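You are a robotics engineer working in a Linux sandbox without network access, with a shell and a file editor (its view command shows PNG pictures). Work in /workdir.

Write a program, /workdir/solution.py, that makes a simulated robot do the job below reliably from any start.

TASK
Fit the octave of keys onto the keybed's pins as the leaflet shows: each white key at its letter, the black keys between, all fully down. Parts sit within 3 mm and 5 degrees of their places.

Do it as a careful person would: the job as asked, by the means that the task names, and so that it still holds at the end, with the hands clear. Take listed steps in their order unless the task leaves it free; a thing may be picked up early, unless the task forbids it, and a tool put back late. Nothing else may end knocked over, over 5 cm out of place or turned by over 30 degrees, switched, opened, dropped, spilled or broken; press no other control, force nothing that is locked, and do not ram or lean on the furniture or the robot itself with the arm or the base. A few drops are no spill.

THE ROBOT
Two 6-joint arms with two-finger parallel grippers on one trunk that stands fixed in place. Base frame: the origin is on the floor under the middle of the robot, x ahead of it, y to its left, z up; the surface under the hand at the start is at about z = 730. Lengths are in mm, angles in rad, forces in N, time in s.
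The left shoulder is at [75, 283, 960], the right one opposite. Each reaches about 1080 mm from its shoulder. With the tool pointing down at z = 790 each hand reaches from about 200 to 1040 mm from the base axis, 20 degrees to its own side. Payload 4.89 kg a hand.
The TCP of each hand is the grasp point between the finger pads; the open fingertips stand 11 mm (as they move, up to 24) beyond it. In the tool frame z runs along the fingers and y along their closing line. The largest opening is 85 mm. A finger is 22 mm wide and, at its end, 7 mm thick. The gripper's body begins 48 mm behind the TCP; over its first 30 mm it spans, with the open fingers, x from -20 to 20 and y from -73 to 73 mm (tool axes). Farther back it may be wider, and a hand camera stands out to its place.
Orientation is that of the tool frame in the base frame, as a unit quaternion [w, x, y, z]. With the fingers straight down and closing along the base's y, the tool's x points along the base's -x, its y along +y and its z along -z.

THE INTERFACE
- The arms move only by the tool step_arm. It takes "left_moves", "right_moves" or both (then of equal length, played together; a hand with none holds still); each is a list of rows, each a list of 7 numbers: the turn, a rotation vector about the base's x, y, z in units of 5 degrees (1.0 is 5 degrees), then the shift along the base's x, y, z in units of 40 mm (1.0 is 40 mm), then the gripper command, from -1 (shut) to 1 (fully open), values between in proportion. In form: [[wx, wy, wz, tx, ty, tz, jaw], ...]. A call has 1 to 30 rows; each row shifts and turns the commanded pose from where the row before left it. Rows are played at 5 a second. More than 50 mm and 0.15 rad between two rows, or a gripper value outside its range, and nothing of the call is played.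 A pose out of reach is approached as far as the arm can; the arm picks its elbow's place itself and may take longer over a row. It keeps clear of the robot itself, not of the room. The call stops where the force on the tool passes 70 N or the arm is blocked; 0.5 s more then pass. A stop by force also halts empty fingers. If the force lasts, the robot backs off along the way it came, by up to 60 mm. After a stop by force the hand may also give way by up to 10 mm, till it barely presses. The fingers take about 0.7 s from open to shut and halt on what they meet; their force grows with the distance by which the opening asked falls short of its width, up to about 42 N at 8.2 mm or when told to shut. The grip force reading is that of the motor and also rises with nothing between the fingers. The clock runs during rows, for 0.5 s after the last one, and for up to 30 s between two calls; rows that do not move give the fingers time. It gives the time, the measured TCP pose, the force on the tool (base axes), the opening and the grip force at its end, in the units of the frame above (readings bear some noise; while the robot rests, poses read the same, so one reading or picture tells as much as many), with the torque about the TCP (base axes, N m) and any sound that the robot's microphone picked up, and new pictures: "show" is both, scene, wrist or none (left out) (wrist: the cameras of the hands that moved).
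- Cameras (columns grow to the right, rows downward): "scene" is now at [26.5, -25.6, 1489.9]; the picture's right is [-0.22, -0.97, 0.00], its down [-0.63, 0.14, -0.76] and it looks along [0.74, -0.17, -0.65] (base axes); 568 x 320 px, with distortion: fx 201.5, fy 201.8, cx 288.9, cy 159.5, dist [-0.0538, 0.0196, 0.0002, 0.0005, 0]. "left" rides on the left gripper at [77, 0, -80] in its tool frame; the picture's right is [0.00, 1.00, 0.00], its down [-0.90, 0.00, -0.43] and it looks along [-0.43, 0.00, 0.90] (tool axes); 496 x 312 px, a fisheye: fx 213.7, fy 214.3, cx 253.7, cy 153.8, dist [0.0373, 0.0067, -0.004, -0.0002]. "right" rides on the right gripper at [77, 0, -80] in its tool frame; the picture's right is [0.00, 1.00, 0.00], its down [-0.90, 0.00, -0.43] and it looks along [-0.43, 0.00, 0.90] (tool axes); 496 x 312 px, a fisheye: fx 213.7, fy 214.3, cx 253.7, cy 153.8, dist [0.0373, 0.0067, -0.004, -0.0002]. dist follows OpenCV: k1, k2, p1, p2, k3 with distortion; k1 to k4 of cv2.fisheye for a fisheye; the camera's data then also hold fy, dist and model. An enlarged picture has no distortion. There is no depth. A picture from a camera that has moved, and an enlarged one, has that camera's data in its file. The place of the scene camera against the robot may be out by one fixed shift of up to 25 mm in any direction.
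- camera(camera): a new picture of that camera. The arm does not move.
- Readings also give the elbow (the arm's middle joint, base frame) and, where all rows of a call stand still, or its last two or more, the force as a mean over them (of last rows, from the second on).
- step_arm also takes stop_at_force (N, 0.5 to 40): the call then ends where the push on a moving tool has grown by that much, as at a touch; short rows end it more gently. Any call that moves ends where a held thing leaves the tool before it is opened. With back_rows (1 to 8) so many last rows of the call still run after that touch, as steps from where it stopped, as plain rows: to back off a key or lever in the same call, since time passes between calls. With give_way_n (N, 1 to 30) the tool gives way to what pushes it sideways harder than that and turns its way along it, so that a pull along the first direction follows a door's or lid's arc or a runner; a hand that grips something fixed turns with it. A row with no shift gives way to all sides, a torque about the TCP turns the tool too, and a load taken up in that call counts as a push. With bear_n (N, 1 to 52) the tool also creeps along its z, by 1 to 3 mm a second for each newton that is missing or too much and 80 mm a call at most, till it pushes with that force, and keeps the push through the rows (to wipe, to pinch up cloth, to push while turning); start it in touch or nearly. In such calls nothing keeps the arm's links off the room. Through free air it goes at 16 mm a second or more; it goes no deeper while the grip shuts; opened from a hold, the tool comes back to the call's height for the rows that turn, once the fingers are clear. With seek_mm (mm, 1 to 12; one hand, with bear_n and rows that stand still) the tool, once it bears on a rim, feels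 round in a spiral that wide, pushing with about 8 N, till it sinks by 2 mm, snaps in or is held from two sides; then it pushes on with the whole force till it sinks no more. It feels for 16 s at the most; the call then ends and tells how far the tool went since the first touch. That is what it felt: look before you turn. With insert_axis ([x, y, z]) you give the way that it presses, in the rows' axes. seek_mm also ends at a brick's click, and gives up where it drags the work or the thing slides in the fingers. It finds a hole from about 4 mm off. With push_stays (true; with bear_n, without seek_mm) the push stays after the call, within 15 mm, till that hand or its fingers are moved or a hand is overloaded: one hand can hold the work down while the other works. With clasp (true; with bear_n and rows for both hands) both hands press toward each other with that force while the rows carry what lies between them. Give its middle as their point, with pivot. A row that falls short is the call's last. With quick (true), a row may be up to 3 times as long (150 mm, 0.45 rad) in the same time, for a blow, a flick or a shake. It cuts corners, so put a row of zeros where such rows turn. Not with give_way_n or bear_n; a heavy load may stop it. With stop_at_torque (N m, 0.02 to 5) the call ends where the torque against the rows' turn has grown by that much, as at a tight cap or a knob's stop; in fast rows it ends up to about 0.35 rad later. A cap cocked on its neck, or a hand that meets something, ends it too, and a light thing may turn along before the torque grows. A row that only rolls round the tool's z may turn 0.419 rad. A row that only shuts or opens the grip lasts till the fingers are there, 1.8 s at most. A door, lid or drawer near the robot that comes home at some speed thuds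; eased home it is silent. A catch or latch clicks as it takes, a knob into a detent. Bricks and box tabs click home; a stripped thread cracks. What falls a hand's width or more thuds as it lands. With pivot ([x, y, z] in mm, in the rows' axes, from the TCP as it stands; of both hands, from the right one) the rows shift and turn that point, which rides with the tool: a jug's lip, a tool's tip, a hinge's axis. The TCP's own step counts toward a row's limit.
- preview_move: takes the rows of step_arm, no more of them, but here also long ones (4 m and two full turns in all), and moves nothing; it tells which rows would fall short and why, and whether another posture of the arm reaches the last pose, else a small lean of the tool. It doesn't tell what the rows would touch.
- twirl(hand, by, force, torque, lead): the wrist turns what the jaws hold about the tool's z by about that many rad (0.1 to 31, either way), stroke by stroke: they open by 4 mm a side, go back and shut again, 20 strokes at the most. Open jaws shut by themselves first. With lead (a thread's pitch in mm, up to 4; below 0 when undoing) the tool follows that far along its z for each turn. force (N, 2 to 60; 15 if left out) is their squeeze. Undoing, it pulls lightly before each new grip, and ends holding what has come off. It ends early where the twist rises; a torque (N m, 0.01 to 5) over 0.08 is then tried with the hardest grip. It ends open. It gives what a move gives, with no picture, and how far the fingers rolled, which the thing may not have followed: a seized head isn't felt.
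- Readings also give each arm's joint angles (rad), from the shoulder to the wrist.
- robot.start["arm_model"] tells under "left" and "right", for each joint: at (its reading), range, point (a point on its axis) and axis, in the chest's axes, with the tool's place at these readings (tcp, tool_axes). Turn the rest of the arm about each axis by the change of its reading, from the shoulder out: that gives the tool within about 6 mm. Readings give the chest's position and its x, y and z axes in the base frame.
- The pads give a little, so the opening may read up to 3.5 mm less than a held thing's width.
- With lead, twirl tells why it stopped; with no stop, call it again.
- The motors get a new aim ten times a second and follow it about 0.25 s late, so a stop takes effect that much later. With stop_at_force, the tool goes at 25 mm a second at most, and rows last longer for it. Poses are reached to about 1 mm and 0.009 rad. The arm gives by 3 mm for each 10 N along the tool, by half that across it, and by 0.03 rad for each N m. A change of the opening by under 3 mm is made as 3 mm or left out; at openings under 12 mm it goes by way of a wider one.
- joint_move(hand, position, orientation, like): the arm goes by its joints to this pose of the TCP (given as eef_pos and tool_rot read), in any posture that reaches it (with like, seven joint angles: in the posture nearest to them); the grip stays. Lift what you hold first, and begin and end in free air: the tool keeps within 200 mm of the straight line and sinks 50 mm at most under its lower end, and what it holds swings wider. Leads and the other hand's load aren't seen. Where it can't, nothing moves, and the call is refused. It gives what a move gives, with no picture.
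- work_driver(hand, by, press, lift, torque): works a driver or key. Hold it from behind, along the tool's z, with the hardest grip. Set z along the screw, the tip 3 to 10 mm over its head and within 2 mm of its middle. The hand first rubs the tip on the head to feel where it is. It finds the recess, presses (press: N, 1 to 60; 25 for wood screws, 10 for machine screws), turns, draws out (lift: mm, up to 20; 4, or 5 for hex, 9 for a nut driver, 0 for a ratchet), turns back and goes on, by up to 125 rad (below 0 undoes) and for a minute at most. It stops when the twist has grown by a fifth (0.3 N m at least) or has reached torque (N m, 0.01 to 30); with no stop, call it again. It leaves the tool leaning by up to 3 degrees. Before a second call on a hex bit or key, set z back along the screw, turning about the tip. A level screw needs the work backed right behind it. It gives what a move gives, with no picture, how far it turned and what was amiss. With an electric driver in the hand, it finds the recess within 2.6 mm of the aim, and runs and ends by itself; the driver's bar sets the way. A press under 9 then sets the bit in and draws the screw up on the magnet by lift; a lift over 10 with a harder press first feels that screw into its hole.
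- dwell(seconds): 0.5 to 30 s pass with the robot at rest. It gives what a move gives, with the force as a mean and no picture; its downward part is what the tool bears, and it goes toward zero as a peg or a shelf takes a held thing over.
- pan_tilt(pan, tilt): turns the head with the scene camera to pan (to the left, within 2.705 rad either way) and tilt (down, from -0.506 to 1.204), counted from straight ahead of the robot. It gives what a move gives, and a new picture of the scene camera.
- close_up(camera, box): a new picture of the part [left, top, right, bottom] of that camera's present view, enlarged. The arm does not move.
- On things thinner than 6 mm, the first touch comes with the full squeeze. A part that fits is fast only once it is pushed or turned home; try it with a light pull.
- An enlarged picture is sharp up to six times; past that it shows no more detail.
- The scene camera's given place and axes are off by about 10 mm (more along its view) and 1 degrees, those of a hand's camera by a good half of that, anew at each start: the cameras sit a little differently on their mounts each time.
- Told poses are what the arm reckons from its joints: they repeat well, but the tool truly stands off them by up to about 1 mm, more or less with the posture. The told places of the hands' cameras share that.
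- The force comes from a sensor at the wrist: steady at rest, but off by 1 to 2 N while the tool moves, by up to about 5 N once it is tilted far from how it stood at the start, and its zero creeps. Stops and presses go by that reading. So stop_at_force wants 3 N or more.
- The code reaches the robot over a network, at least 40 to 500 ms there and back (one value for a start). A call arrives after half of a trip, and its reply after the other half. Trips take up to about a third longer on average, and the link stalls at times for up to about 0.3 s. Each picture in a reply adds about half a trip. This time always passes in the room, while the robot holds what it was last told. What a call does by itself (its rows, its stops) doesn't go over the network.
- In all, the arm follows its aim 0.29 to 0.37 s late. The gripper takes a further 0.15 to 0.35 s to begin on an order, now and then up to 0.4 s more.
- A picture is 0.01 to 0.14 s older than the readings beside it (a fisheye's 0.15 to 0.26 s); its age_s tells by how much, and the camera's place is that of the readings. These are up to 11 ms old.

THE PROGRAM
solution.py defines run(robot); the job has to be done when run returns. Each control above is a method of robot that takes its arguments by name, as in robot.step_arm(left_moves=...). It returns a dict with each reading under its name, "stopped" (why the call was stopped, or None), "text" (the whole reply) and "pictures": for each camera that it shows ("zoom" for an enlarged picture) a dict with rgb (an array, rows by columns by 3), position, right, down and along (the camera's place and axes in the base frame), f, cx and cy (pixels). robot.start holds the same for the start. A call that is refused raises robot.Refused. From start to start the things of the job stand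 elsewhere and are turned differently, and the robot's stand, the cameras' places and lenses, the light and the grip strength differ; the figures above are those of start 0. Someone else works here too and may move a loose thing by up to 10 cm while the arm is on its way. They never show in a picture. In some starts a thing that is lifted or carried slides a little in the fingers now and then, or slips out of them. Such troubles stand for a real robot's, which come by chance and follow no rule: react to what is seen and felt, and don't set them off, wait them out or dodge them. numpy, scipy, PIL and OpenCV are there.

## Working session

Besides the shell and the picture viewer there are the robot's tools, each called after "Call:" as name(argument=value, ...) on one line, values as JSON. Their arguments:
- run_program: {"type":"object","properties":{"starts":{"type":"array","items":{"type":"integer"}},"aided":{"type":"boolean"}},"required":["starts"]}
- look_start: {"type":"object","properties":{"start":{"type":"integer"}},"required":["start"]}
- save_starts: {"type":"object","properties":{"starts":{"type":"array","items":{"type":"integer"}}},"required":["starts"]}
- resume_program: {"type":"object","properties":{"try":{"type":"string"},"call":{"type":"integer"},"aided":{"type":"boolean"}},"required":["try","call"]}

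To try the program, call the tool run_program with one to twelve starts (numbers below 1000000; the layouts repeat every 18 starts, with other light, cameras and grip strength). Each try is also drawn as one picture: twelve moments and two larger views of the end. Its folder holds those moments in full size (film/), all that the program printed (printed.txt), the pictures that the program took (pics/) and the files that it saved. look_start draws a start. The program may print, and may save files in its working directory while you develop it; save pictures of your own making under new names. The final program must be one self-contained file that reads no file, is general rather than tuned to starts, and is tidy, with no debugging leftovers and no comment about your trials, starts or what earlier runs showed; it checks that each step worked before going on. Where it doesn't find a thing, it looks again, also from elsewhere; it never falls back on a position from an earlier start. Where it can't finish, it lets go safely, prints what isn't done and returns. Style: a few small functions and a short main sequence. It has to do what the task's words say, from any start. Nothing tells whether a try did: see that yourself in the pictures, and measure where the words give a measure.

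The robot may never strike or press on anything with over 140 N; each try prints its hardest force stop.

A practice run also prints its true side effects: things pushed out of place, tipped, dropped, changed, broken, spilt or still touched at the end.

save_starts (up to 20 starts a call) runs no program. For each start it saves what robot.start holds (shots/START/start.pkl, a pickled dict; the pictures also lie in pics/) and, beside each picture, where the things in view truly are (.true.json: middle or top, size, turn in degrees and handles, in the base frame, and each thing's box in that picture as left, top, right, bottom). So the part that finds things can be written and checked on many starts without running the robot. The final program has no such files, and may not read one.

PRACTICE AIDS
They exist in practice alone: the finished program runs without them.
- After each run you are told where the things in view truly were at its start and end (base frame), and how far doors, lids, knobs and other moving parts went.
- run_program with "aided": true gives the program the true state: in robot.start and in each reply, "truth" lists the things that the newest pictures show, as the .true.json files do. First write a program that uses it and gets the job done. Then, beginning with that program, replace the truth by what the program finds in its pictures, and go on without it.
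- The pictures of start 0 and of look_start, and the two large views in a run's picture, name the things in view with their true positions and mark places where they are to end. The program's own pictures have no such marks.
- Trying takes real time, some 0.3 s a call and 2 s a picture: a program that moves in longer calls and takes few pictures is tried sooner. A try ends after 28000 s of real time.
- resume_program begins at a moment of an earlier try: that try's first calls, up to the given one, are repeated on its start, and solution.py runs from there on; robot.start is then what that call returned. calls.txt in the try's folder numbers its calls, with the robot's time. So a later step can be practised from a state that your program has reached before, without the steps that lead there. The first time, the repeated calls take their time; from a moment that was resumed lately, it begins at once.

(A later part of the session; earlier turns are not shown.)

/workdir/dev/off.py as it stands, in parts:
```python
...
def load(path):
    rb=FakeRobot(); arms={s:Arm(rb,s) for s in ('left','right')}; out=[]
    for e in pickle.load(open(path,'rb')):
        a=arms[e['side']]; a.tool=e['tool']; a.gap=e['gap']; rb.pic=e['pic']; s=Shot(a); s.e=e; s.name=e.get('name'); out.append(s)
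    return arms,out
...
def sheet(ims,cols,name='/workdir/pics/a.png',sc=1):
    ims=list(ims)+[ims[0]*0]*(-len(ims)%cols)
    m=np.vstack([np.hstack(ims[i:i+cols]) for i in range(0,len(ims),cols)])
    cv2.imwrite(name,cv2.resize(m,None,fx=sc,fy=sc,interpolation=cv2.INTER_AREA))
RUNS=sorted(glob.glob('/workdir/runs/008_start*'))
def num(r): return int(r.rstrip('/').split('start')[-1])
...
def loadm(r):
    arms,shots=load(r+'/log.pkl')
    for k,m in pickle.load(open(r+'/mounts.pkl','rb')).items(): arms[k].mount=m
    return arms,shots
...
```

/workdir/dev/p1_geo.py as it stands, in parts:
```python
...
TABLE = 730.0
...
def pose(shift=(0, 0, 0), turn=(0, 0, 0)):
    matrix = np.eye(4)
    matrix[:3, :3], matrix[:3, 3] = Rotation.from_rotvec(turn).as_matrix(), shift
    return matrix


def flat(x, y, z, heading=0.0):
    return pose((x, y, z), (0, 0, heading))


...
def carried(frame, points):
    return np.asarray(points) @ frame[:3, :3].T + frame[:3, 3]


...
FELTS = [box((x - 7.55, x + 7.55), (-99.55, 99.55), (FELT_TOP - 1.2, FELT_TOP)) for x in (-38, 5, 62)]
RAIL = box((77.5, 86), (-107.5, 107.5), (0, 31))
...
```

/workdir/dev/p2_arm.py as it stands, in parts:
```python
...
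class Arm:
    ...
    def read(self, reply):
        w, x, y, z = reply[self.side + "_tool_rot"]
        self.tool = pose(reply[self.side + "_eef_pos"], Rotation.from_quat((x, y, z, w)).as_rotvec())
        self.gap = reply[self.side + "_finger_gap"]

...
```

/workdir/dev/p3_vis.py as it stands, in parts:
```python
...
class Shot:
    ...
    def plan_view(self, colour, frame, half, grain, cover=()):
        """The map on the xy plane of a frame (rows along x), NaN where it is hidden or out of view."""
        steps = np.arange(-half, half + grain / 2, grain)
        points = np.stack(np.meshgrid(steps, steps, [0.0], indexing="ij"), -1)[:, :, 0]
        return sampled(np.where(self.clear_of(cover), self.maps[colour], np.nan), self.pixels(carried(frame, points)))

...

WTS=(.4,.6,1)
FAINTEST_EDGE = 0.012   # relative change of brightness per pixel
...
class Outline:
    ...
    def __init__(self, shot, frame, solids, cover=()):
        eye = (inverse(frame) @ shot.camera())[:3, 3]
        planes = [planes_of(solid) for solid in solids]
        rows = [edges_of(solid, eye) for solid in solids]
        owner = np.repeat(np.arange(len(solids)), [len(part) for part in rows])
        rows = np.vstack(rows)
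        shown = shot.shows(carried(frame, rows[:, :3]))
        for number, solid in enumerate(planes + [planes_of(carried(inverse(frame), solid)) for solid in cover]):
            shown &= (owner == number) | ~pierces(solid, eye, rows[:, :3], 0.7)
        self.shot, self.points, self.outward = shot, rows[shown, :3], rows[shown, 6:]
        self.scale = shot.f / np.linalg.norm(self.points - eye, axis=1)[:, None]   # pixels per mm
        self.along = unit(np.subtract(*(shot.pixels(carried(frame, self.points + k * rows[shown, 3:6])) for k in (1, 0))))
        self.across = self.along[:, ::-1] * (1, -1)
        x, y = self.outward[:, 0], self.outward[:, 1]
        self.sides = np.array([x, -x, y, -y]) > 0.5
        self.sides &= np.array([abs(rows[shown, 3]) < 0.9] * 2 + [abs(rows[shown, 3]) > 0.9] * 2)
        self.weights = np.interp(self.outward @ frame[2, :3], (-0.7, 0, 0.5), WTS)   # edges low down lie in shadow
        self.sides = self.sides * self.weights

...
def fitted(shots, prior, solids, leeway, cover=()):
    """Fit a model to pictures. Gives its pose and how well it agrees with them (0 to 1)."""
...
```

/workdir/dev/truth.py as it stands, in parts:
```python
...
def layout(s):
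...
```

```bash
cd /workdir; cat dev/p4_find.py; cat dev/p5_job.py; cat dev/debug_tail.py; cat dev/off.py
```

```text
# ---------------------------------------------------------------- finding things

ON_TABLE = (3, 3, 1, 0.1, 0.1, 2.5)   # leeways of a fit: x, y, z in mm, turns about them in degrees


def patch(xs, ys):
    return box(xs, ys, (0,))


def bar_tests(length, beyond):
    """Patterns that tell a bar from the table at its sides and past its two ends."""
    cuts = np.linspace(-length / 2, length / 2, 4)
    tests = [[(1, patch(xs, (-4, 4))), (-0.5, patch(xs, (18, 23))), (-0.5, patch(xs, (-18, -23)))] for xs in zip(cuts, cuts[1:])]
    return tests + [[(1, patch((end * (length / 2 - 6), end * length / 2), (-4, 4))),
                     (-1, patch((end * beyond, end * (beyond + 6)), (-4, 4)))] for end in (-1, 1)]


def glyph(letter):
    """A letter as it is printed on the keys, dark on light, at 0.5 mm a pixel."""
    image = cv2.putText(np.zeros((200, 200), np.uint8), letter, (30, 160), cv2.FONT_HERSHEY_DUPLEX, 5, 255, 16)
    left, top, width, height = cv2.boundingRect(image)
    image = cv2.resize(np.float32(image[top:top + height, left:left + width]), (23, 26), interpolation=cv2.INTER_AREA)
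    return -cv2.GaussianBlur(np.pad(image, 4), (0, 0), 1.2)


def read_letter(shot, frame):
    """The letter on the head of a white key near that pose: (match, letter, better pose)."""
    view = shot.plan_view("white", frame @ pose((-54, 0, WHITE_HEIGHT)), 17, 0.5)[::-1, ::-1]
    readings = [(0.0, "", frame)]
    for letter in "CDEFGAB" if np.isfinite(view).mean() > 0.7 else "":
        match = cv2.matchTemplate(np.float32(np.nan_to_num(view)), glyph(letter), cv2.TM_CCOEFF_NORMED)
        shift = (np.array(match.shape) - 1) / 2 - np.unravel_index(match.argmax(), match.shape)
        readings.append((match.max(), letter, frame @ pose((*shift / 2, 0))))
    return max(readings, key=lambda reading: reading[0])


def identified(shot, colour, frame):
    """The key of that colour that stands near the pose, either way round.

    Gives the key, its pose, how well it agrees and by how much that beats the next best reading.
    """
    guesses = [(BLACK, frame), (BLACK, frame @ flat(0, 0, 0, np.pi))]
    if colour == "white":
        match, letter, frame = max((read_letter(shot, way) for _, way in guesses), key=lambda reading: reading[0])
        guesses = [(key, frame) for key in WHITES if key.name[0] == letter and match > 0.78]
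    fits = [(key, *fitted([shot], guess, key.solids, ON_TABLE)) for key, guess in guesses]
    best, second = sorted(fits + [(None, frame, 0.0)] * 2, key=lambda fit: -fit[2])[:2]
    return (*best, best[2] - second[2])


def keys_in(shot):
    """The keys that seem to stand on the table in a picture: (key, pose, whether that is beyond doubt)."""
    for colour, height, least, tests in (("white", WHITE_HEIGHT, 0.1, bar_tests(136, 73)), ("black", 16, 0.4, bar_tests(80, 56))):
        for score, x, y, heading in likely_places(shot, colour, TABLE + height, tests, 180)[:10]:
            if score > least:
                key, place, agrees, lead = identified(shot, colour, flat(x, y, TABLE, heading))
                if agrees > 0.55:
                    yield key, place, agrees > 0.8 and lead > 0.25 and shot.shows(carried(place, np.vstack(key.solids))).all()


def felt_tests():
    """Patterns that tell the three felts from what lies between them and past their ends."""
    across = [[(1, patch((felt - 7, felt + 7), (-95, 95))), (-1, patch((gap - 6, gap + 6), (-95, 95)))]
              for felt, gap in ((-38, -17), (-38, -62), (5, -17), (5, 34), (62, 34))]
    return across + [[(weight, patch((felt - 6, felt + 6), (end * y, end * (y + 12))))
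                      for felt in (-38, 5) for weight, y in ((0.5, 84), (-0.5, 104))] for end in (-1, 1)]


def keybed_solids(seats):
    """The keybed with these seats filled."""
    return FELTS + [carried(seat, solid) for _, key, seat in seats for solid in key.solids]


# ---------------------------------------------------------------- the bench

def apart(a, b):
    return np.linalg.norm((a - b)[:2, 3])


class Bench:
    """Both arms and what is known of the keybed, the loose keys and the filled seats."""

    def __init__(self, robot):
        self.arms = [Arm(robot, side) for side in ("left", "right")]
        self.bed, self.loose, self.filled = None, [], []

    def take(self, arm):
        """Get the other arm out of this one's way."""
        for other in self.arms:
            if other is not arm:
                other.park()
        return arm

    def look(self, x, y, distance=290, heading=0.0, tilt=10, arm=None):
        arm = self.take(arm or min(self.arms, key=lambda arm: abs(arm.base[1] - y)))
        target = np.array([x, y, TABLE + FELT_TOP])
        tool = flat(*target, heading) @ pointing_down(tilt * DEG)
        tool = pose(target - carried(tool @ arm.mount, (0, -0.15 * distance, distance))) @ tool
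        arm.travel(arm.pulled_in(tool), opening=85)
        return Shot(arm)

    def forget(self, place):
        self.loose = [(key, at) for key, at in self.loose if apart(at, place) > 10]

    def note(self, key, place):
        self.forget(place)
        self.loose = [(other, at) for other, at in self.loose if other is not key or key is BLACK] + [(key, place)]

    def on_keybed(self, place):
        return bool((abs(carried(inverse(self.bed), place[:3, 3])) < PLATE.max(0))[:2].all())

    def lacks(self, seats):
        known = [key for key, _ in self.loose]
        return any(known.count(key) < sum(seat[1] is key for seat in seats) for _, key, _ in seats)


def find_keybed(bench):
    for x, y in product((800, 600), (100, -200, 400)):
        bench.bed = keybed_in(bench.look(x, y, distance=380))
        if bench.bed is not None:
            return
    raise Setback("the keybed is not to be seen")


def calibrate(bench, arm):
    """Measure the camera's mount and the keybed's pose from four views of the felts."""
    x, y = bench.bed[:2, 3]
    heading = np.arctan2(y - arm.base[1], x - arm.base[0]) / 2
    shots = [bench.look(x, y, distance, heading + turn * DEG, tilt, arm)
             for distance, turn, tilt in ((220, -75, 0), (290, 0, 0), (220, 75, 0), (210, 0, 20))]
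    beds = [keybed_in(shot) for shot in shots]
    if any(bed is None for bed in beds):
        raise Setback("lost sight of the keybed")
    bed = prior = flat(*beds[-1][:2, 3], TABLE, heading_of(beds[-1]))
    found = [edges(shot, own, keybed_layers([]), (), 1) for shot, own in zip(shots, beds)]
    for softness in (30, 3, 1):
        bed = adjusted(shots, found, bed, prior, (30, 30, 0.3, 0.1, 0.1, 10), softness, (10, 10, 15, 1, 1, 1))
    if min(agreement(shot, bed, rows) for shot, rows in zip(shots, found)) < 0.5:
        raise Setback("the views of the keybed disagree")
    bench.bed = bed


def search(bench, seats, spots):
    """Look at the spots until the keys for these seats are known; a doubtful key gets a closer look."""
    doubts = []
    for x, y in spots:
        if not bench.lacks(seats):
            break
        for key, place, sure in keys_in(bench.look(x, y)):
            if not bench.on_keybed(place):
                bench.note(key, place) if sure else doubts.append(place)
    for heading in (25 * DEG, -25 * DEG):
        while_doubt = list(doubts)
        for place in while_doubt:
            if bench.lacks(seats) and all(apart(place, at) > 15 for _, at in bench.loose):
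                for key, at, sure in keys_in(bench.look(*place[:2, 3], distance=220, heading=heading, tilt=20)):
                    if sure and not bench.on_keybed(at):
                        bench.note(key, at)


def survey(bench, seats):
    middle = bench.bed[1, 3]
    for spots in ([(x, middle + side * y) for side in (-1, 1) for y, x in ((190, 730), (190, 890), (330, 890), (330, 730))],
                  [(x, middle + y) for y in (480, 240, 0, -240, -480) for x in (580, 740, 900)]):
        search(bench, seats, spots)


# ---------------------------------------------------------------- handling keys

BACK_OF_BENCH = 1030.0   # the leaflet stands beyond this x


def hold_for(key, flip, tilt, depth):
    """The tool's pose in the key's frame, with the lowest corner of the fingertips depth under its top."""
    tool = flat(0, 0, 0, flip) @ pointing_down(tilt)
    return pose((0, key.grip_y, key.height - depth + 11 * abs(np.sin(tilt)))) @ tool @ pose((0, 0, -FINGERTIP))


def best_grip(bench, key, start, goal):
    """The handiest (cost, arm, flip, tilt) that carries the key from one pose to the other, or None."""
    options = []
    for arm, flip, tilt in product(bench.arms, (0, np.pi), np.arange(-25, 26, 5) * DEG):
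        grip = hold_for(key, flip, tilt, key.grip_depth)
        tools = [above(place @ grip, height) for place in (start, goal) for height in (0, TABLE + CARRY - place[2, 3])]
        farthest = max((tool @ arm.mount)[0, 3] for tool in tools)
        if farthest < BACK_OF_BENCH and all(arm.reaches(tool) for tool in tools):
            stretch = max(arm.posture(tool)[1] for tool in tools)
            options.append((abs(tilt) / DEG + stretch / 20 + max(farthest - 900, 0) / 5 + 3 * (flip > 0), arm, flip, tilt))
    return min(options, key=lambda option: option[0], default=None)


def pick(bench, arm, key, place, flip, tilt):
    """Look at the key from close by, grip it and lift it. Gives the tool's pose in its frame."""
    grip = hold_for(key, flip, tilt, key.grip_depth)
    bench.take(arm).travel(above(place @ grip, CARRY), opening=key.grip_width + 10)
    bench.forget(place)
    shot = Shot(arm)
    seen, agrees = fitted(shot, place, [(key.colour, key.faces)], ON_TABLE, (5, 3, 2, 1))
    trace("hover", shot, key=key.name, prior=place, seen=seen, agrees=agrees)
    if agrees < 0.6:
        raise Setback("the key is not where it was")
    place = flat(*seen[:2, 3], TABLE, heading_of(seen))
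    arm.move(above(place @ grip, key.grip_depth + 15), still=0)
    if arm.move(place @ grip, touch=8):
        raise Setback("the fingers met something")
    arm.move(opening=0, still=7)
    trace("grasp", gap=arm.gap, width=key.grip_width, off=departure(place @ grip, arm.tool))
    if abs(arm.gap - key.grip_width) > 2.5:
        raise Setback("the grip missed the key")
    grip = inverse(place) @ arm.tool
    arm.move(above(arm.aim, CARRY), still=0)
    return grip


def insert(bench, arm, key, seat, grip):
    """Lower the held key onto its pins, as far as the fingers fit between its neighbours."""
    aim = seat @ pose((-0.5, -0.3 if key.colour == "white" else 0, 0))
    depth = key.grip_depth + 1 if key.colour == "white" else 2
    for _ in range(3):
        arm.travel(above(bench.bed @ aim @ grip, CARRY - FELT_TOP))
        shot = Shot(arm)
        held, agrees = refitted(shot, arm.tool @ inverse(grip), key_layers([(key, pose())]), (3, 0.7, 1, 0.2, 0.7, 0.5),
                                [(x, 0, 0, 0, 0, 0) for x in range(-8, 9, 2)])
        bed, sure = refitted(shot, bench.bed, keybed_layers(bench.filled), (2, 2, 0.5, 0.1, 0.1, 0.7),
                             [(x, y, 0, 0, 0, 0) for x in (-2, 0, 2) for y in (-1, 1)], [carried(held, s) for s in key.solids])
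        trace("seat", shot, key=key.name, prior=arm.tool @ inverse(grip), seen=held, agrees=agrees, bed0=bench.bed, bed=bed, sure=sure, filled=len(bench.filled))
        grip = inverse(held) @ arm.tool
        arm.move(above(bed @ aim @ grip, WHITE_HEIGHT + 4))
        trace("ready", off=departure(above(bed @ aim, WHITE_HEIGHT + 4), arm.tool @ inverse(grip)))
        touched = arm.move(above(bed @ aim @ grip, depth), touch=7)
        trace("down", touched=touched, off=departure(above(bed @ aim, depth), arm.tool @ inverse(grip)))
        if not touched:
            return bed
        arm.move(above(arm.aim, 20), still=0)
    raise Setback("the key would not go onto its pins")


def let_go(arm, key):
    arm.move(opening=key.grip_width + 8, still=6)
    arm.move(above(arm.aim, 25), still=0)


def press(arm, key, seated, flip, tilt):
    """Press the key down with the shut fingers. Gives how far it stands proud."""
    on_top = seated @ hold_for(key, flip, tilt, 0)
    arm.move(above(on_top, 18), opening=0, still=6)
    arm.move(above(on_top, -5), touch=10)
    proud = (arm.tool - on_top)[2, 3]
    arm.move(above(arm.aim, 25), still=0)
    return proud


def stage(bench, key, place, goal):
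    """Move the key to a free spot from which one grip takes it to its seat."""
    routes = []
    for x, y, turn in product((560, 620), (-100, 0, 100), range(0, 360, 30)):
        spot = flat(x, bench.bed[1, 3] + y, TABLE, turn * DEG)
        if apart(spot, bench.bed) > 220 and all(apart(spot, at) > 150 for _, at in bench.loose if at is not place):
            legs = best_grip(bench, key, place, spot), best_grip(bench, key, spot, goal)
            if all(legs):
                routes.append((legs[0][0] + legs[1][0], spot, legs[0][1:]))
    if not routes:
        raise Setback("no grip reaches both the key and its seat")
    _, spot, (arm, flip, tilt) = min(routes, key=lambda route: route[0])
    grip = pick(bench, arm, key, place, flip, tilt)
    arm.travel(above(spot @ grip, CARRY), still=0)
    arm.move(above(spot @ grip, -1), touch=4)
    let_go(arm, key)
    bench.note(key, spot)
    return spot


def fill(bench, seat):
    _, key, where = seat
    survey(bench, [seat])
    places = [at for known, at in bench.loose if known is key]
    if not places:
        raise Setback("the key is not to be seen")
    goal = bench.bed @ where
    place = min(places, key=lambda at: (best_grip(bench, key, at, goal) or [np.inf])[0])
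    if not best_grip(bench, key, place, goal):
        place = stage(bench, key, place, goal)
    _, arm, flip, tilt = best_grip(bench, key, place, goal)
    trace("plan", seat=seat[0], arm=arm.side, flip=flip, tilt=tilt / DEG)
    bed = insert(bench, arm, key, where, pick(bench, arm, key, place, flip, tilt))
    let_go(arm, key)
    proud = press(arm, key, bed @ where, flip, tilt)
    trace("press", proud=proud)
    if abs(proud) > 2:
        raise Setback("the key is not fully down")
    bench.filled.append(seat)


def run(robot):
    bench = Bench(robot)
    find_keybed(bench)
    for arm in bench.arms:
        calibrate(bench, arm)
    survey(bench, SEATS)
    trace("survey", n=len(bench.loose))
    for seat in SEATS:
        for _ in range(2):
            try:
                fill(bench, seat)
                break
            except Setback as why:
                print(f"{seat[0]}: {why}")
                arm = max(bench.arms, key=lambda arm: arm.tool[0, 3])
                trace("setback", Shot(arm), why=str(why), gap=arm.gap, at=arm.tool[:3, 3])
                if "not where" not in str(why):
                    trace("after", bench.look(*arm.tool[:2, 3], distance=260, arm=arm))
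                    return
    trace("end", bench.look(*bench.bed[:2, 3], distance=220), bed=bench.bed)
    for arm in bench.arms:
        arm.park()


import pickle
LOG=[]; _shot=Shot.__init__; _run=run
class _Spy:
    def __init__(s,r): s._r=r; s.start=r.start; s.Refused=r.Refused; s.clock=0
    def close_up(s,**k):
        out=s._r.close_up(**k); s.pic=out['pictures']['zoom']; return out
    def step_arm(s,**k):
        out=s._r.step_arm(**k); s.clock=out.get('clock',0); s.last=out
        if out['stopped'] and 'stop_at_force' not in k: print('   STOPPED',out['stopped'])
        if out.get('sound') or out.get('sounds'): print('   SOUND',out.get('sound'),out.get('sounds'))
        return out
    def __getattr__(s,n): return getattr(s._r,n)
def _init(self,arm,*a,**k):
    _shot(self,arm,*a,**k); self.e=dict(name='look',side=arm.side,tool=arm.tool.copy(),gap=arm.gap,pic=arm.robot.pic,mount=arm.mount.copy(),clock=arm.robot.clock); LOG.append(self.e); self.i=len(LOG)-1
Shot.__init__=_init
def _fmt(v):
    if isinstance(v,(float,np.floating)): return '%.2f'%v
    if isinstance(v,np.ndarray): return '['+' '.join('%.1f'%x for x in v.ravel())+']'
    return str(v)
def trace(name,shot=None,**k):
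    if shot is not None: shot.e.update(k,name=name)
    k=dict(k)
    if 'prior' in k: k['seen']=departure(k.pop('prior'),k['seen'])
    if 'bed0' in k: k['bed']=departure(k.pop('bed0'),k['bed'])
    open('trace.txt','a').write('%4.0f %s%s %s\n'%(SPY.clock,name,'' if shot is None else '#%d'%shot.i,' '.join('%s=%s'%(a,_fmt(b)) for a,b in k.items())))
def run(robot):
    global SPY
    SPY=_Spy(robot)
    try: _run(SPY)
    finally: pickle.dump(LOG,open('log.pkl','wb'))
import sys,pickle,glob,types,time; sys.path.insert(0,'/workdir/dev')
import numpy as np,cv2
np.set_printoptions(precision=2,suppress=True,linewidth=200)
exec(''.join(open(f).read() for f in sorted(glob.glob('/workdir/dev/p[0-9]_*.py'))))
from truth import layout
class FakeRobot:
    start=pickle.load(open('/workdir/shots/0/start.pkl','rb'))
    def close_up(self,**k): return {'pictures':{'zoom':self.pic}}
def load(path):
    rb=FakeRobot(); arms={s:Arm(rb,s) for s in ('left','right')}; out=[]
    for e in pickle.load(open(path,'rb')):
        a=arms[e['side']]; a.tool=e['tool']; a.gap=e['gap']; rb.pic=e['pic']; s=Shot(a); s.e=e; s.name=e.get('name'); out.append(s)
    return arms,out
def bgr(s): return s.e['pic']['rgb'][:,:,::-1].copy()
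def draw(im,s,frame,solids,cover=(),M=None):
    o=Outline(s,frame,solids,cover); o.seek(frame,.8)
    for p,m in zip(s.pixels(carried(frame,o.points)),o.misses(frame)):
        if M is not None: p=M@(*p,1)
        cv2.circle(im,tuple(np.int32(p*8)),7,(0,255,0) if abs(m)<.9 else (0,0,255) if m==10 else (0,200,255),-1,cv2.LINE_AA,3)
    return im
def sheet(ims,cols,name='/workdir/pics/a.png',sc=1):
    ims=list(ims)+[ims[0]*0]*(-len(ims)%cols)
    m=np.vstack([np.hstack(ims[i:i+cols]) for i in range(0,len(ims),cols)])
    cv2.imwrite(name,cv2.resize(m,None,fx=sc,fy=sc,interpolation=cv2.INTER_AREA))
RUNS=sorted(glob.glob('/workdir/runs/008_start*'))
def num(r): return int(r.rstrip('/').split('start')[-1])
KN={k.name[0] if len(k.name)==1 else 'c':k for k in WHITES}; KN['#']=BLACK
def crop(s,f,k,size=300,txt=''):
    px=s.pixels(carried(f,np.vstack(k.solids))); c=(px.min(0)+px.max(0))/2; w=np.ptp(px,axis=0).max()+24; z=size/w
    M=np.array([[z,0,size/2-z*c[0]],[0,z,size/2-z*c[1]]]); im=cv2.warpAffine(bgr(s),M,(size,size),flags=cv2.INTER_CUBIC)
    if k.colour=='black': im=np.uint8(255*(im/255.)**.6)
    draw(im,s,f,k.solids,M=M); cv2.putText(im,txt,(3,14),0,.45,(255,0,0),1)
    return im
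def loadm(r):
    arms,shots=load(r+'/log.pkl')
    for k,m in pickle.load(open(r+'/mounts.pkl','rb')).items(): arms[k].mount=m
    return arms,shots
def loadrun(r):
    rb=FakeRobot(); out=[]
    for e in pickle.load(open(r+'/log.pkl','rb')):
        a=Arm(rb,e['side']); a.tool=e['tool']; a.gap=e['gap']; a.mount=e['mount']; rb.pic=e['pic']; s=Shot(a); s.e=e; s.name=e['name']; out.append(s)
    return out
KEYS={k.name:k for k in WHITES+[BLACK]}
```

```bash
cd /workdir; cat dev/truth.py; cat dev/t2.py; cat dev/t6.py; cat dev/t10.py; cat dev/t13.py; cat dev/v2.py; grep -n "def keybed_in" -A22 dev/old/p4_find.py
```

```text
import json,numpy as np
def layout(s):
    seen={}
    for c in ['scene','left','right']:
        for t in json.load(open(f'/workdir/shots/{s%18}/pics/000_{c}.true.json'))['things']:
            if 'key' in t['name'] and 'size' in t and 'leaflet' not in t['name']:
                n={'keybed':'bed','low c piano key':'C','high c piano key':'c','black piano key':'#'}.get(t['name']) or t['name'][6].upper()
                seen[(n,tuple(t['centre']))]=(n,t['centre'][0],t['centre'][1],np.radians(t['yaw']+90))
    return list(seen.values())
exec(open('/workdir/dev/off.py').read())
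def patch(xs,ys=(-95,95)): return box(xs,ys,(0,))
BED_TESTS=[[(1,patch((x-7,x+7))),(-1,patch((o-6,o+6)))] for x,o in ((-38,-17),(-38,-62),(5,-17),(5,34),(62,34))]
BED_TESTS+=[[(w,patch((x-6,x+6),(side*y,side*(y+12)))) for x in (-38,5) for w,y in ((.5,84),(-.5,104))] for side in (-1,1)]
BARE=[("red",FELTS),(None,[RAIL])]
ims=[]
for r in RUNS:
    arms,shots=load(r+'/log.pkl'); L=layout(num(r)); bed=[l for l in L if l[0]=='bed'][0]
    pl=likely_places(shots[0],'red',TABLE+FELT_TOP,BED_TESTS,360,grain=3.5)
    print(num(r),np.array(bed[1:])*(1,1,1/DEG),[np.array(p)*(1,1,1,1/DEG) for p in pl[:3]])
    for side in arms:
        t=time.time()
        cal=[s for s in shots if s.name=='cal' and s.arm.side==side]
        found=[];qs=[]
        for s in cal:
            _,x,y,h=likely_places(s,'red',TABLE+FELT_TOP,BED_TESTS,360,half=180,grain=3)[0]
            f,q=fitted(s,flat(x,y,TABLE,h),BARE,(10,10,10,2,2,5),reaches=(5,3,1.5)); qs.append(q)
            found.append(edges(s,f,BARE,(),1))
        f=prior=flat(*f[:2,3],TABLE,heading_of(f))
        for soft in (30,3,1,.4):
            f=adjusted(cal,found,f,prior,(30,30,1,.3,.3,10),soft,(8,8,8,1,1,1))
        found=[edges(s,f,BARE,(),1) for s in cal]
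        f=adjusted(cal,found,f,prior,(30,30,1,.3,.3,10),.4,(8,8,8,1,1,1))
        m=inverse(NOMINAL_MOUNT)@arms[side].mount
        print('   ',side[0],np.array(qs),f[:3,3],turn_of(f)/DEG,round(heading_of(f)/DEG,2),'mount',m[:3,3],turn_of(m)/DEG,np.array([agreement(s,f,rows) for s,rows in zip(cal,found)]),np.array([np.nanmedian(abs(misses(s,f,rows))) for s,rows in zip(cal,found)]),round(time.time()-t,1))
        if num(r) in (19,24,29): ims+=[draw(bgr(s),s,f,rows) for s,rows in zip(cal,found)] if side=='left' else []
    pickle.dump({k:a.mount for k,a in arms.items()},open(r+'/mounts.pkl','wb'))
sheet(ims,4,sc=.9)
exec(open('/workdir/dev/off.py').read())
nm=lambda k:'#' if k is BLACK else k.name if len(k.name)==1 else 'c'
out={}
for r in RUNS[int(sys.argv[1])::2]:
    arms,shots=load(r+'/log.pkl'); L=[l for l in layout(num(r)) if l[0]!='bed']
    for k,m in pickle.load(open(r+'/mounts.pkl','rb')).items(): arms[k].mount=m
    hits={i:[] for i in range(len(L))}; false=[]; t=time.time()
    for j,s in enumerate([s for s in shots if s.name=='survey']):
        for q,k,f in keys_in(s):
            d=[np.hypot(l[1]-f[0,3],l[2]-f[1,3]) for l in L]; i=int(np.argmin(d)); dh=wrapped(heading_of(f)-L[i][3])/DEG
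            if d[i]<6 and nm(k)==L[i][0] and abs(dh)<6: hits[i].append((j,q))
            else: false.append('%d:%s q%.2f (%.0f,%.0f) near %s d%.0f dh%.0f'%(j,nm(k),q,f[0,3],f[1,3],L[i][0],d[i],dh))
    print(num(r),len(L),'%.0fs'%(time.time()-t),' '.join(L[i][0]+':'+''.join('%x'%j for j,q in h)+'/%.0f'%(100*max([q for j,q in h]+[0])) for i,h in hits.items()))
    for f in false: print('      ',f)
exec(open('/workdir/dev/off.py').read())
ims=[]; H=[];B=[];V=[]
IN_HAND=(3,.5,1,.2,.7,.4)
for r in sys.argv[1:]:
  for i,s in enumerate(loadrun(r)):
    e=s.e
    if s.name=='hover':
        k=KEYS[e['key']]; f,q=fitted([s],e['prior'],k.solids,ON_TABLE); V.append((q,*departure(e['prior'],f)))
        if q<.8 or abs(departure(e['seen'],f)[:2]).max()>.7: print(r[-6:],i,'hover',k.name,departure(e['prior'],f),'%.2f'%q,'old',departure(e['prior'],e['seen'])[:2])
    if s.name!='seat': continue
    k=KEYS[e['key']]; t=time.time()
    h,q=fitted([s],e['prior'],k.solids,IN_HAND)
    cov=[carried(h,x) for x in k.solids]+[carried(e['bed0'],RAIL)]; bl=keybed_solids(SEATS[:e['filled']])
    b,qb=fitted([s],e['bed0'],bl,(2,2,.5,.1,.1,.7),cov)
    print(r[-6:],i,k.name[:5].ljust(5),departure(e['prior'],h),'%.2f'%q,departure(e['bed0'],b),'%.2f'%qb,'%.1fs'%(time.time()-t))
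    ims.append((min(q,qb),draw(draw(bgr(s),s,h,k.solids),s,b,bl,cov)))
V=np.array(V); print(np.percentile(V[:,0],[0,10,50]),V[:,1:].std(0))
sheet([im for _,im in sorted(ims,key=lambda a:a[0])[:6]],3)
exec(open('/workdir/dev/off.py').read())
R=[]; rng=np.random.default_rng(1)
WTS=eval(sys.argv[1])
for r in RUNS:
    arms,shots=loadm(r)
    for n,x,y,h in layout(num(r)):
        if n!='#': continue
        for s in shots:
            f0=flat(x,y,TABLE,h)
            if s.name=='first' or not s.shows(carried(f0,BLACK_SOLID)).all(): continue
            g=f0@flat(*rng.normal(0,2,2),0,rng.normal(0,1.5)*DEG); eye=(inverse(f0)@s.camera())[:3,3]
            q,q2=[fitted([s],b,BLACK.solids,ON_TABLE)[1] for b in (g,g@flat(0,0,0,np.pi))]
            R.append((q,q-q2,abs(unit(eye)[1]),np.linalg.norm(eye)))
R=np.array(R); print(WTS)
for a,b in ((0,.1),(.1,.2),(.2,.3),(.3,.4),(.4,.5),(.5,1)):
    A=R[(R[:,2]>a)&(R[:,2]<=b)]; print(a,b,len(A),'q',np.percentile(A[:,0],[0,5,25,50]),'lead',np.percentile(A[:,1],[0,2,5,25,50,75]))
exec(open('/workdir/dev/off.py').read())
ims=[]
for a in sys.argv[2:]:
    r,idx=a.split(':'); S=pickle.load(open('/workdir/runs/'+r+'/log.pkl','rb'))
    for i in map(int,idx.split(',')):
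        im=S[i]['pic']['rgb'][:,:,::-1].copy(); cv2.putText(im,'%s %d %s'%(r,i%len(S),S[i]['name']),(3,14),0,.5,(255,255,0),1); ims.append(im)
sheet(ims,int(sys.argv[1]),sc=min(1,3/int(sys.argv[1])))
83:def keybed_in(shot):
84-    """The pose of the bare keybed in a picture, or None. The camera's mount need not be known well."""
85-    for _, x, y, heading in likely_places(shot, "red", TABLE + FELT_TOP, felt_tests(), 360, grain=3.5)[:2]:
86-        bed, agrees = fitted(shot, flat(x, y, TABLE, heading), keybed_layers([]), (15, 15, 30, 2, 2, 5), (7, 5, 3, 2, 1))
87-        if agrees > 0.6:
88-            return bed
89-    return None
```

View /workdir/start0/pics/000_scene.png

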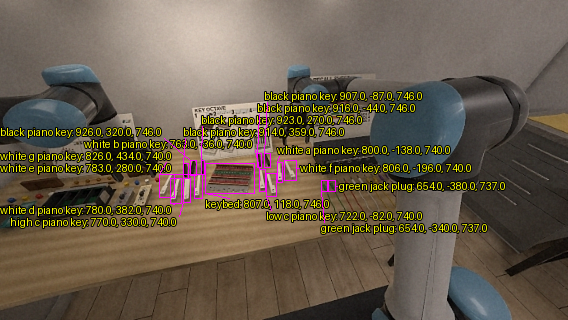

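```bash
cd /workdir; export OMP_NUM_THREADS=1; python3 - <<'E'
import pickle
for r in ['008_start19','010_start1','010_start5']:
    S=pickle.load(open('runs/'+r+'/log.pkl','rb')); print(r,[(i,e['name']) for i,e in enumerate(S)], S[0]['pic']['rgb'].shape, S[0]['pic']['f'])
E
python3 dev/v2.py 3 008_start19:0,1,2,4 010_start1:-1 010_start5:-1
```

```text
008_start19 [(0, 'first'), (1, 'cal'), (2, 'cal'), (3, 'cal'), (4, 'cal'), (5, 'survey'), (6, 'survey'), (7, 'survey'), (8, 'survey'), (9, 'survey'), (10, 'survey'), (11, 'cal'), (12, 'cal'), (13, 'cal'), (14, 'cal'), (15, 'survey'), (16, 'survey'), (17, 'survey'), (18, 'survey'), (19, 'survey'), (20, 'survey')] (496, 496, 3) 244.1
010_start1 [(0, 'look'), (1, 'look'), (2, 'look'), (3, 'look'), (4, 'look'), (5, 'look'), (6, 'look'), (7, 'look'), (8, 'look'), (9, 'look'), (10, 'look'), (11, 'look'), (12, 'look'), (13, 'look'), (14, 'look'), (15, 'hover'), (16, 'seat'), (17, 'hover'), (18, 'seat'), (19, 'hover'), (20, 'setback'), (21, 'after')] (496, 496, 3) 269.3
010_start5 [(0, 'look'), (1, 'look'), (2, 'look'), (3, 'look'), (4, 'look'), (5, 'look'), (6, 'look'), (7, 'look'), (8, 'look'), (9, 'look'), (10, 'look'), (11, 'look'), (12, 'look'), (13, 'look'), (14, 'look'), (15, 'look'), (16, 'hover'), (17, 'seat'), (18, 'hover'), (19, 'seat'), (20, 'hover'), (21, 'seat'), (22, 'hover'), (23, 'setback'), (24, 'look'), (25, 'hover'), (26, 'seat'), (27, 'hover'), (28, 'seat'), (29, 'hover'), (30, 'seat'), (31, 'hover'), (32, 'seat'), (33, 'hover'), (34, 'seat'), (35, 'hover'), (36, 'seat'), (37, 'hover'), (38, 'seat'), (39, 'hover'), (40, 'seat'), (41, 'hover'), (42, 'seat'), (43, 'hover'), (44, 'seat'), (45, 'seat'), (46, 'end')] (496, 496, 3) 269.3
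```

View /workdir/pics/a.png

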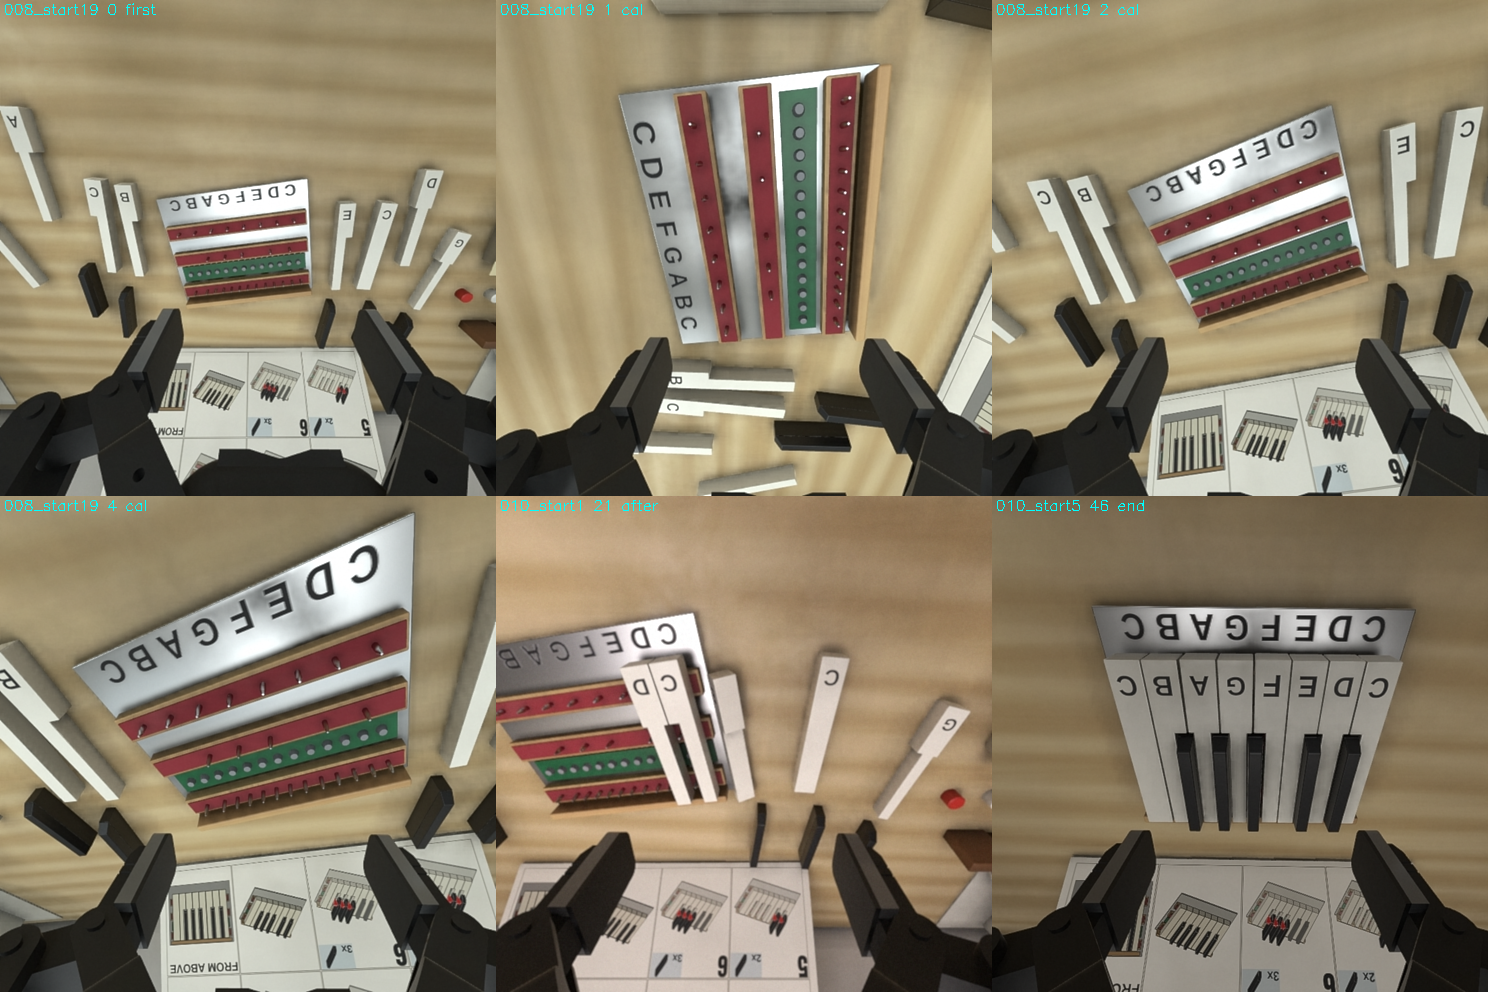

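```bash
cd /workdir; export OMP_NUM_THREADS=1; sed -i 's/^WTS=(.4,.6,1)$//; s/(-0.7, 0, 0.5), WTS)/(-0.7, 0, 0.5), (0.4, 0.6, 1))/' dev/p3_vis.py
cat > dev/t14.py <<'E'
exec(open('/workdir/dev/off.py').read())
# average plan views of the keybed at several heights
acc={z:[] for z in (3,19)}
for r in RUNS:
    arms,shots=loadm(r); b=[l for l in layout(num(r)) if l[0]=='bed'][0]
    for s in shots:
        if s.name!='cal': continue
        f,q=fitted([s],flat(b[1],b[2],TABLE,b[3]),FELTS,(2,2,.5,.1,.1,.7),[carried(flat(b[1],b[2],TABLE,b[3]),RAIL)])
        if q<.6: continue
        s.maps['e']=abs(s.edges)
        for z in acc: acc[z].append(s.plan_view('e',f@pose((0,0,z)),125,.25))
ims=[]
for z in acc:
    m=np.nanmean(acc[z],0); print(z,len(acc[z])); ims.append(np.uint8(np.nan_to_num(m)*255))
    t=np.arange(-125,125.1,.25)
    for name,prof in (('x',np.nanmean(m[:,(abs(t)<105)&(abs(t)>92)],1)),('y front',np.nanmean(m[(t>-85)&(t<-55)],0)),('y felt',np.nanmean(m[(t>-43)&(t<-33)],0))):
        pk=[(t[i],round(prof[i],2)) for i in range(1,len(t)-1) if prof[i]>prof[i-1] and prof[i]>=prof[i+1] and prof[i]>.45 and (name=='x' or abs(t[i])>90)]
        print('  ',name,[(float(a),float(b)) for a,b in pk])
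sheet(ims,2,sc=.75)
E
python3 dev/t14.py 2>&1 | grep -v Warn
```

```text
3 69
   x [(-90.0, 0.7599999904632568), (-49.75, 0.7900000214576721), (-44.25, 0.6200000047683716), (-39.75, 0.6100000143051147), (-29.0, 0.7900000214576721), (-27.0, 0.8100000023841858), (-6.0, 0.8299999833106995), (8.25, 0.5), (17.0, 0.7099999785423279), (22.5, 0.6600000262260437), (30.0, 0.5099999904632568), (36.5, 0.5600000023841858), (38.0, 0.5600000023841858), (39.0, 0.5600000023841858), (53.0, 0.8799999952316284), (57.25, 0.7699999809265137), (70.25, 0.6899999976158142), (74.5, 0.6299999952316284), (79.5, 0.7900000214576721), (88.75, 0.7599999904632568), (94.5, 0.6000000238418579)]
   y front [(-108.25, 0.7599999904632568), (108.25, 0.6899999976158142)]
   y felt [(-109.25, 0.6499999761581421), (-107.75, 0.7099999785423279), (-105.5, 0.6299999952316284), (-103.5, 0.6499999761581421), (-98.5, 0.49000000953674316), (-91.25, 0.550000011920929), (90.75, 0.5699999928474426), (97.25, 0.5299999713897705), (99.5, 0.5), (103.75, 0.6200000047683716), (105.5, 0.6600000262260437), (107.0, 0.6800000071525574)]
19 69
   x [(-48.75, 0.699999988079071), (-45.75, 0.8100000023841858), (-40.0, 0.5), (-38.75, 0.5), (-38.0, 0.5), (-33.75, 0.47999998927116394), (-30.0, 0.8100000023841858), (-27.0, 0.7400000095367432), (-6.0, 0.7200000286102295), (-3.0, 0.8100000023841858), (4.25, 0.47999998927116394), (5.75, 0.47999998927116394), (7.5, 0.47999998927116394), (13.0, 0.8199999928474426), (15.5, 0.7400000095367432), (29.0, 0.49000000953674316), (29.75, 0.49000000953674316), (31.25, 0.47999998927116394), (50.5, 0.7599999904632568), (53.75, 0.8199999928474426), (69.75, 0.8299999833106995), (72.25, 0.800000011920929), (77.75, 0.7799999713897705), (83.75, 0.6800000071525574), (88.5, 0.5), (91.0, 0.5), (92.75, 0.5099999904632568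)]
   y front [(103.0, 0.47999998927116394)]
   y felt [(-99.5, 0.9800000190734863), (99.75, 0.9700000286102295)]
```

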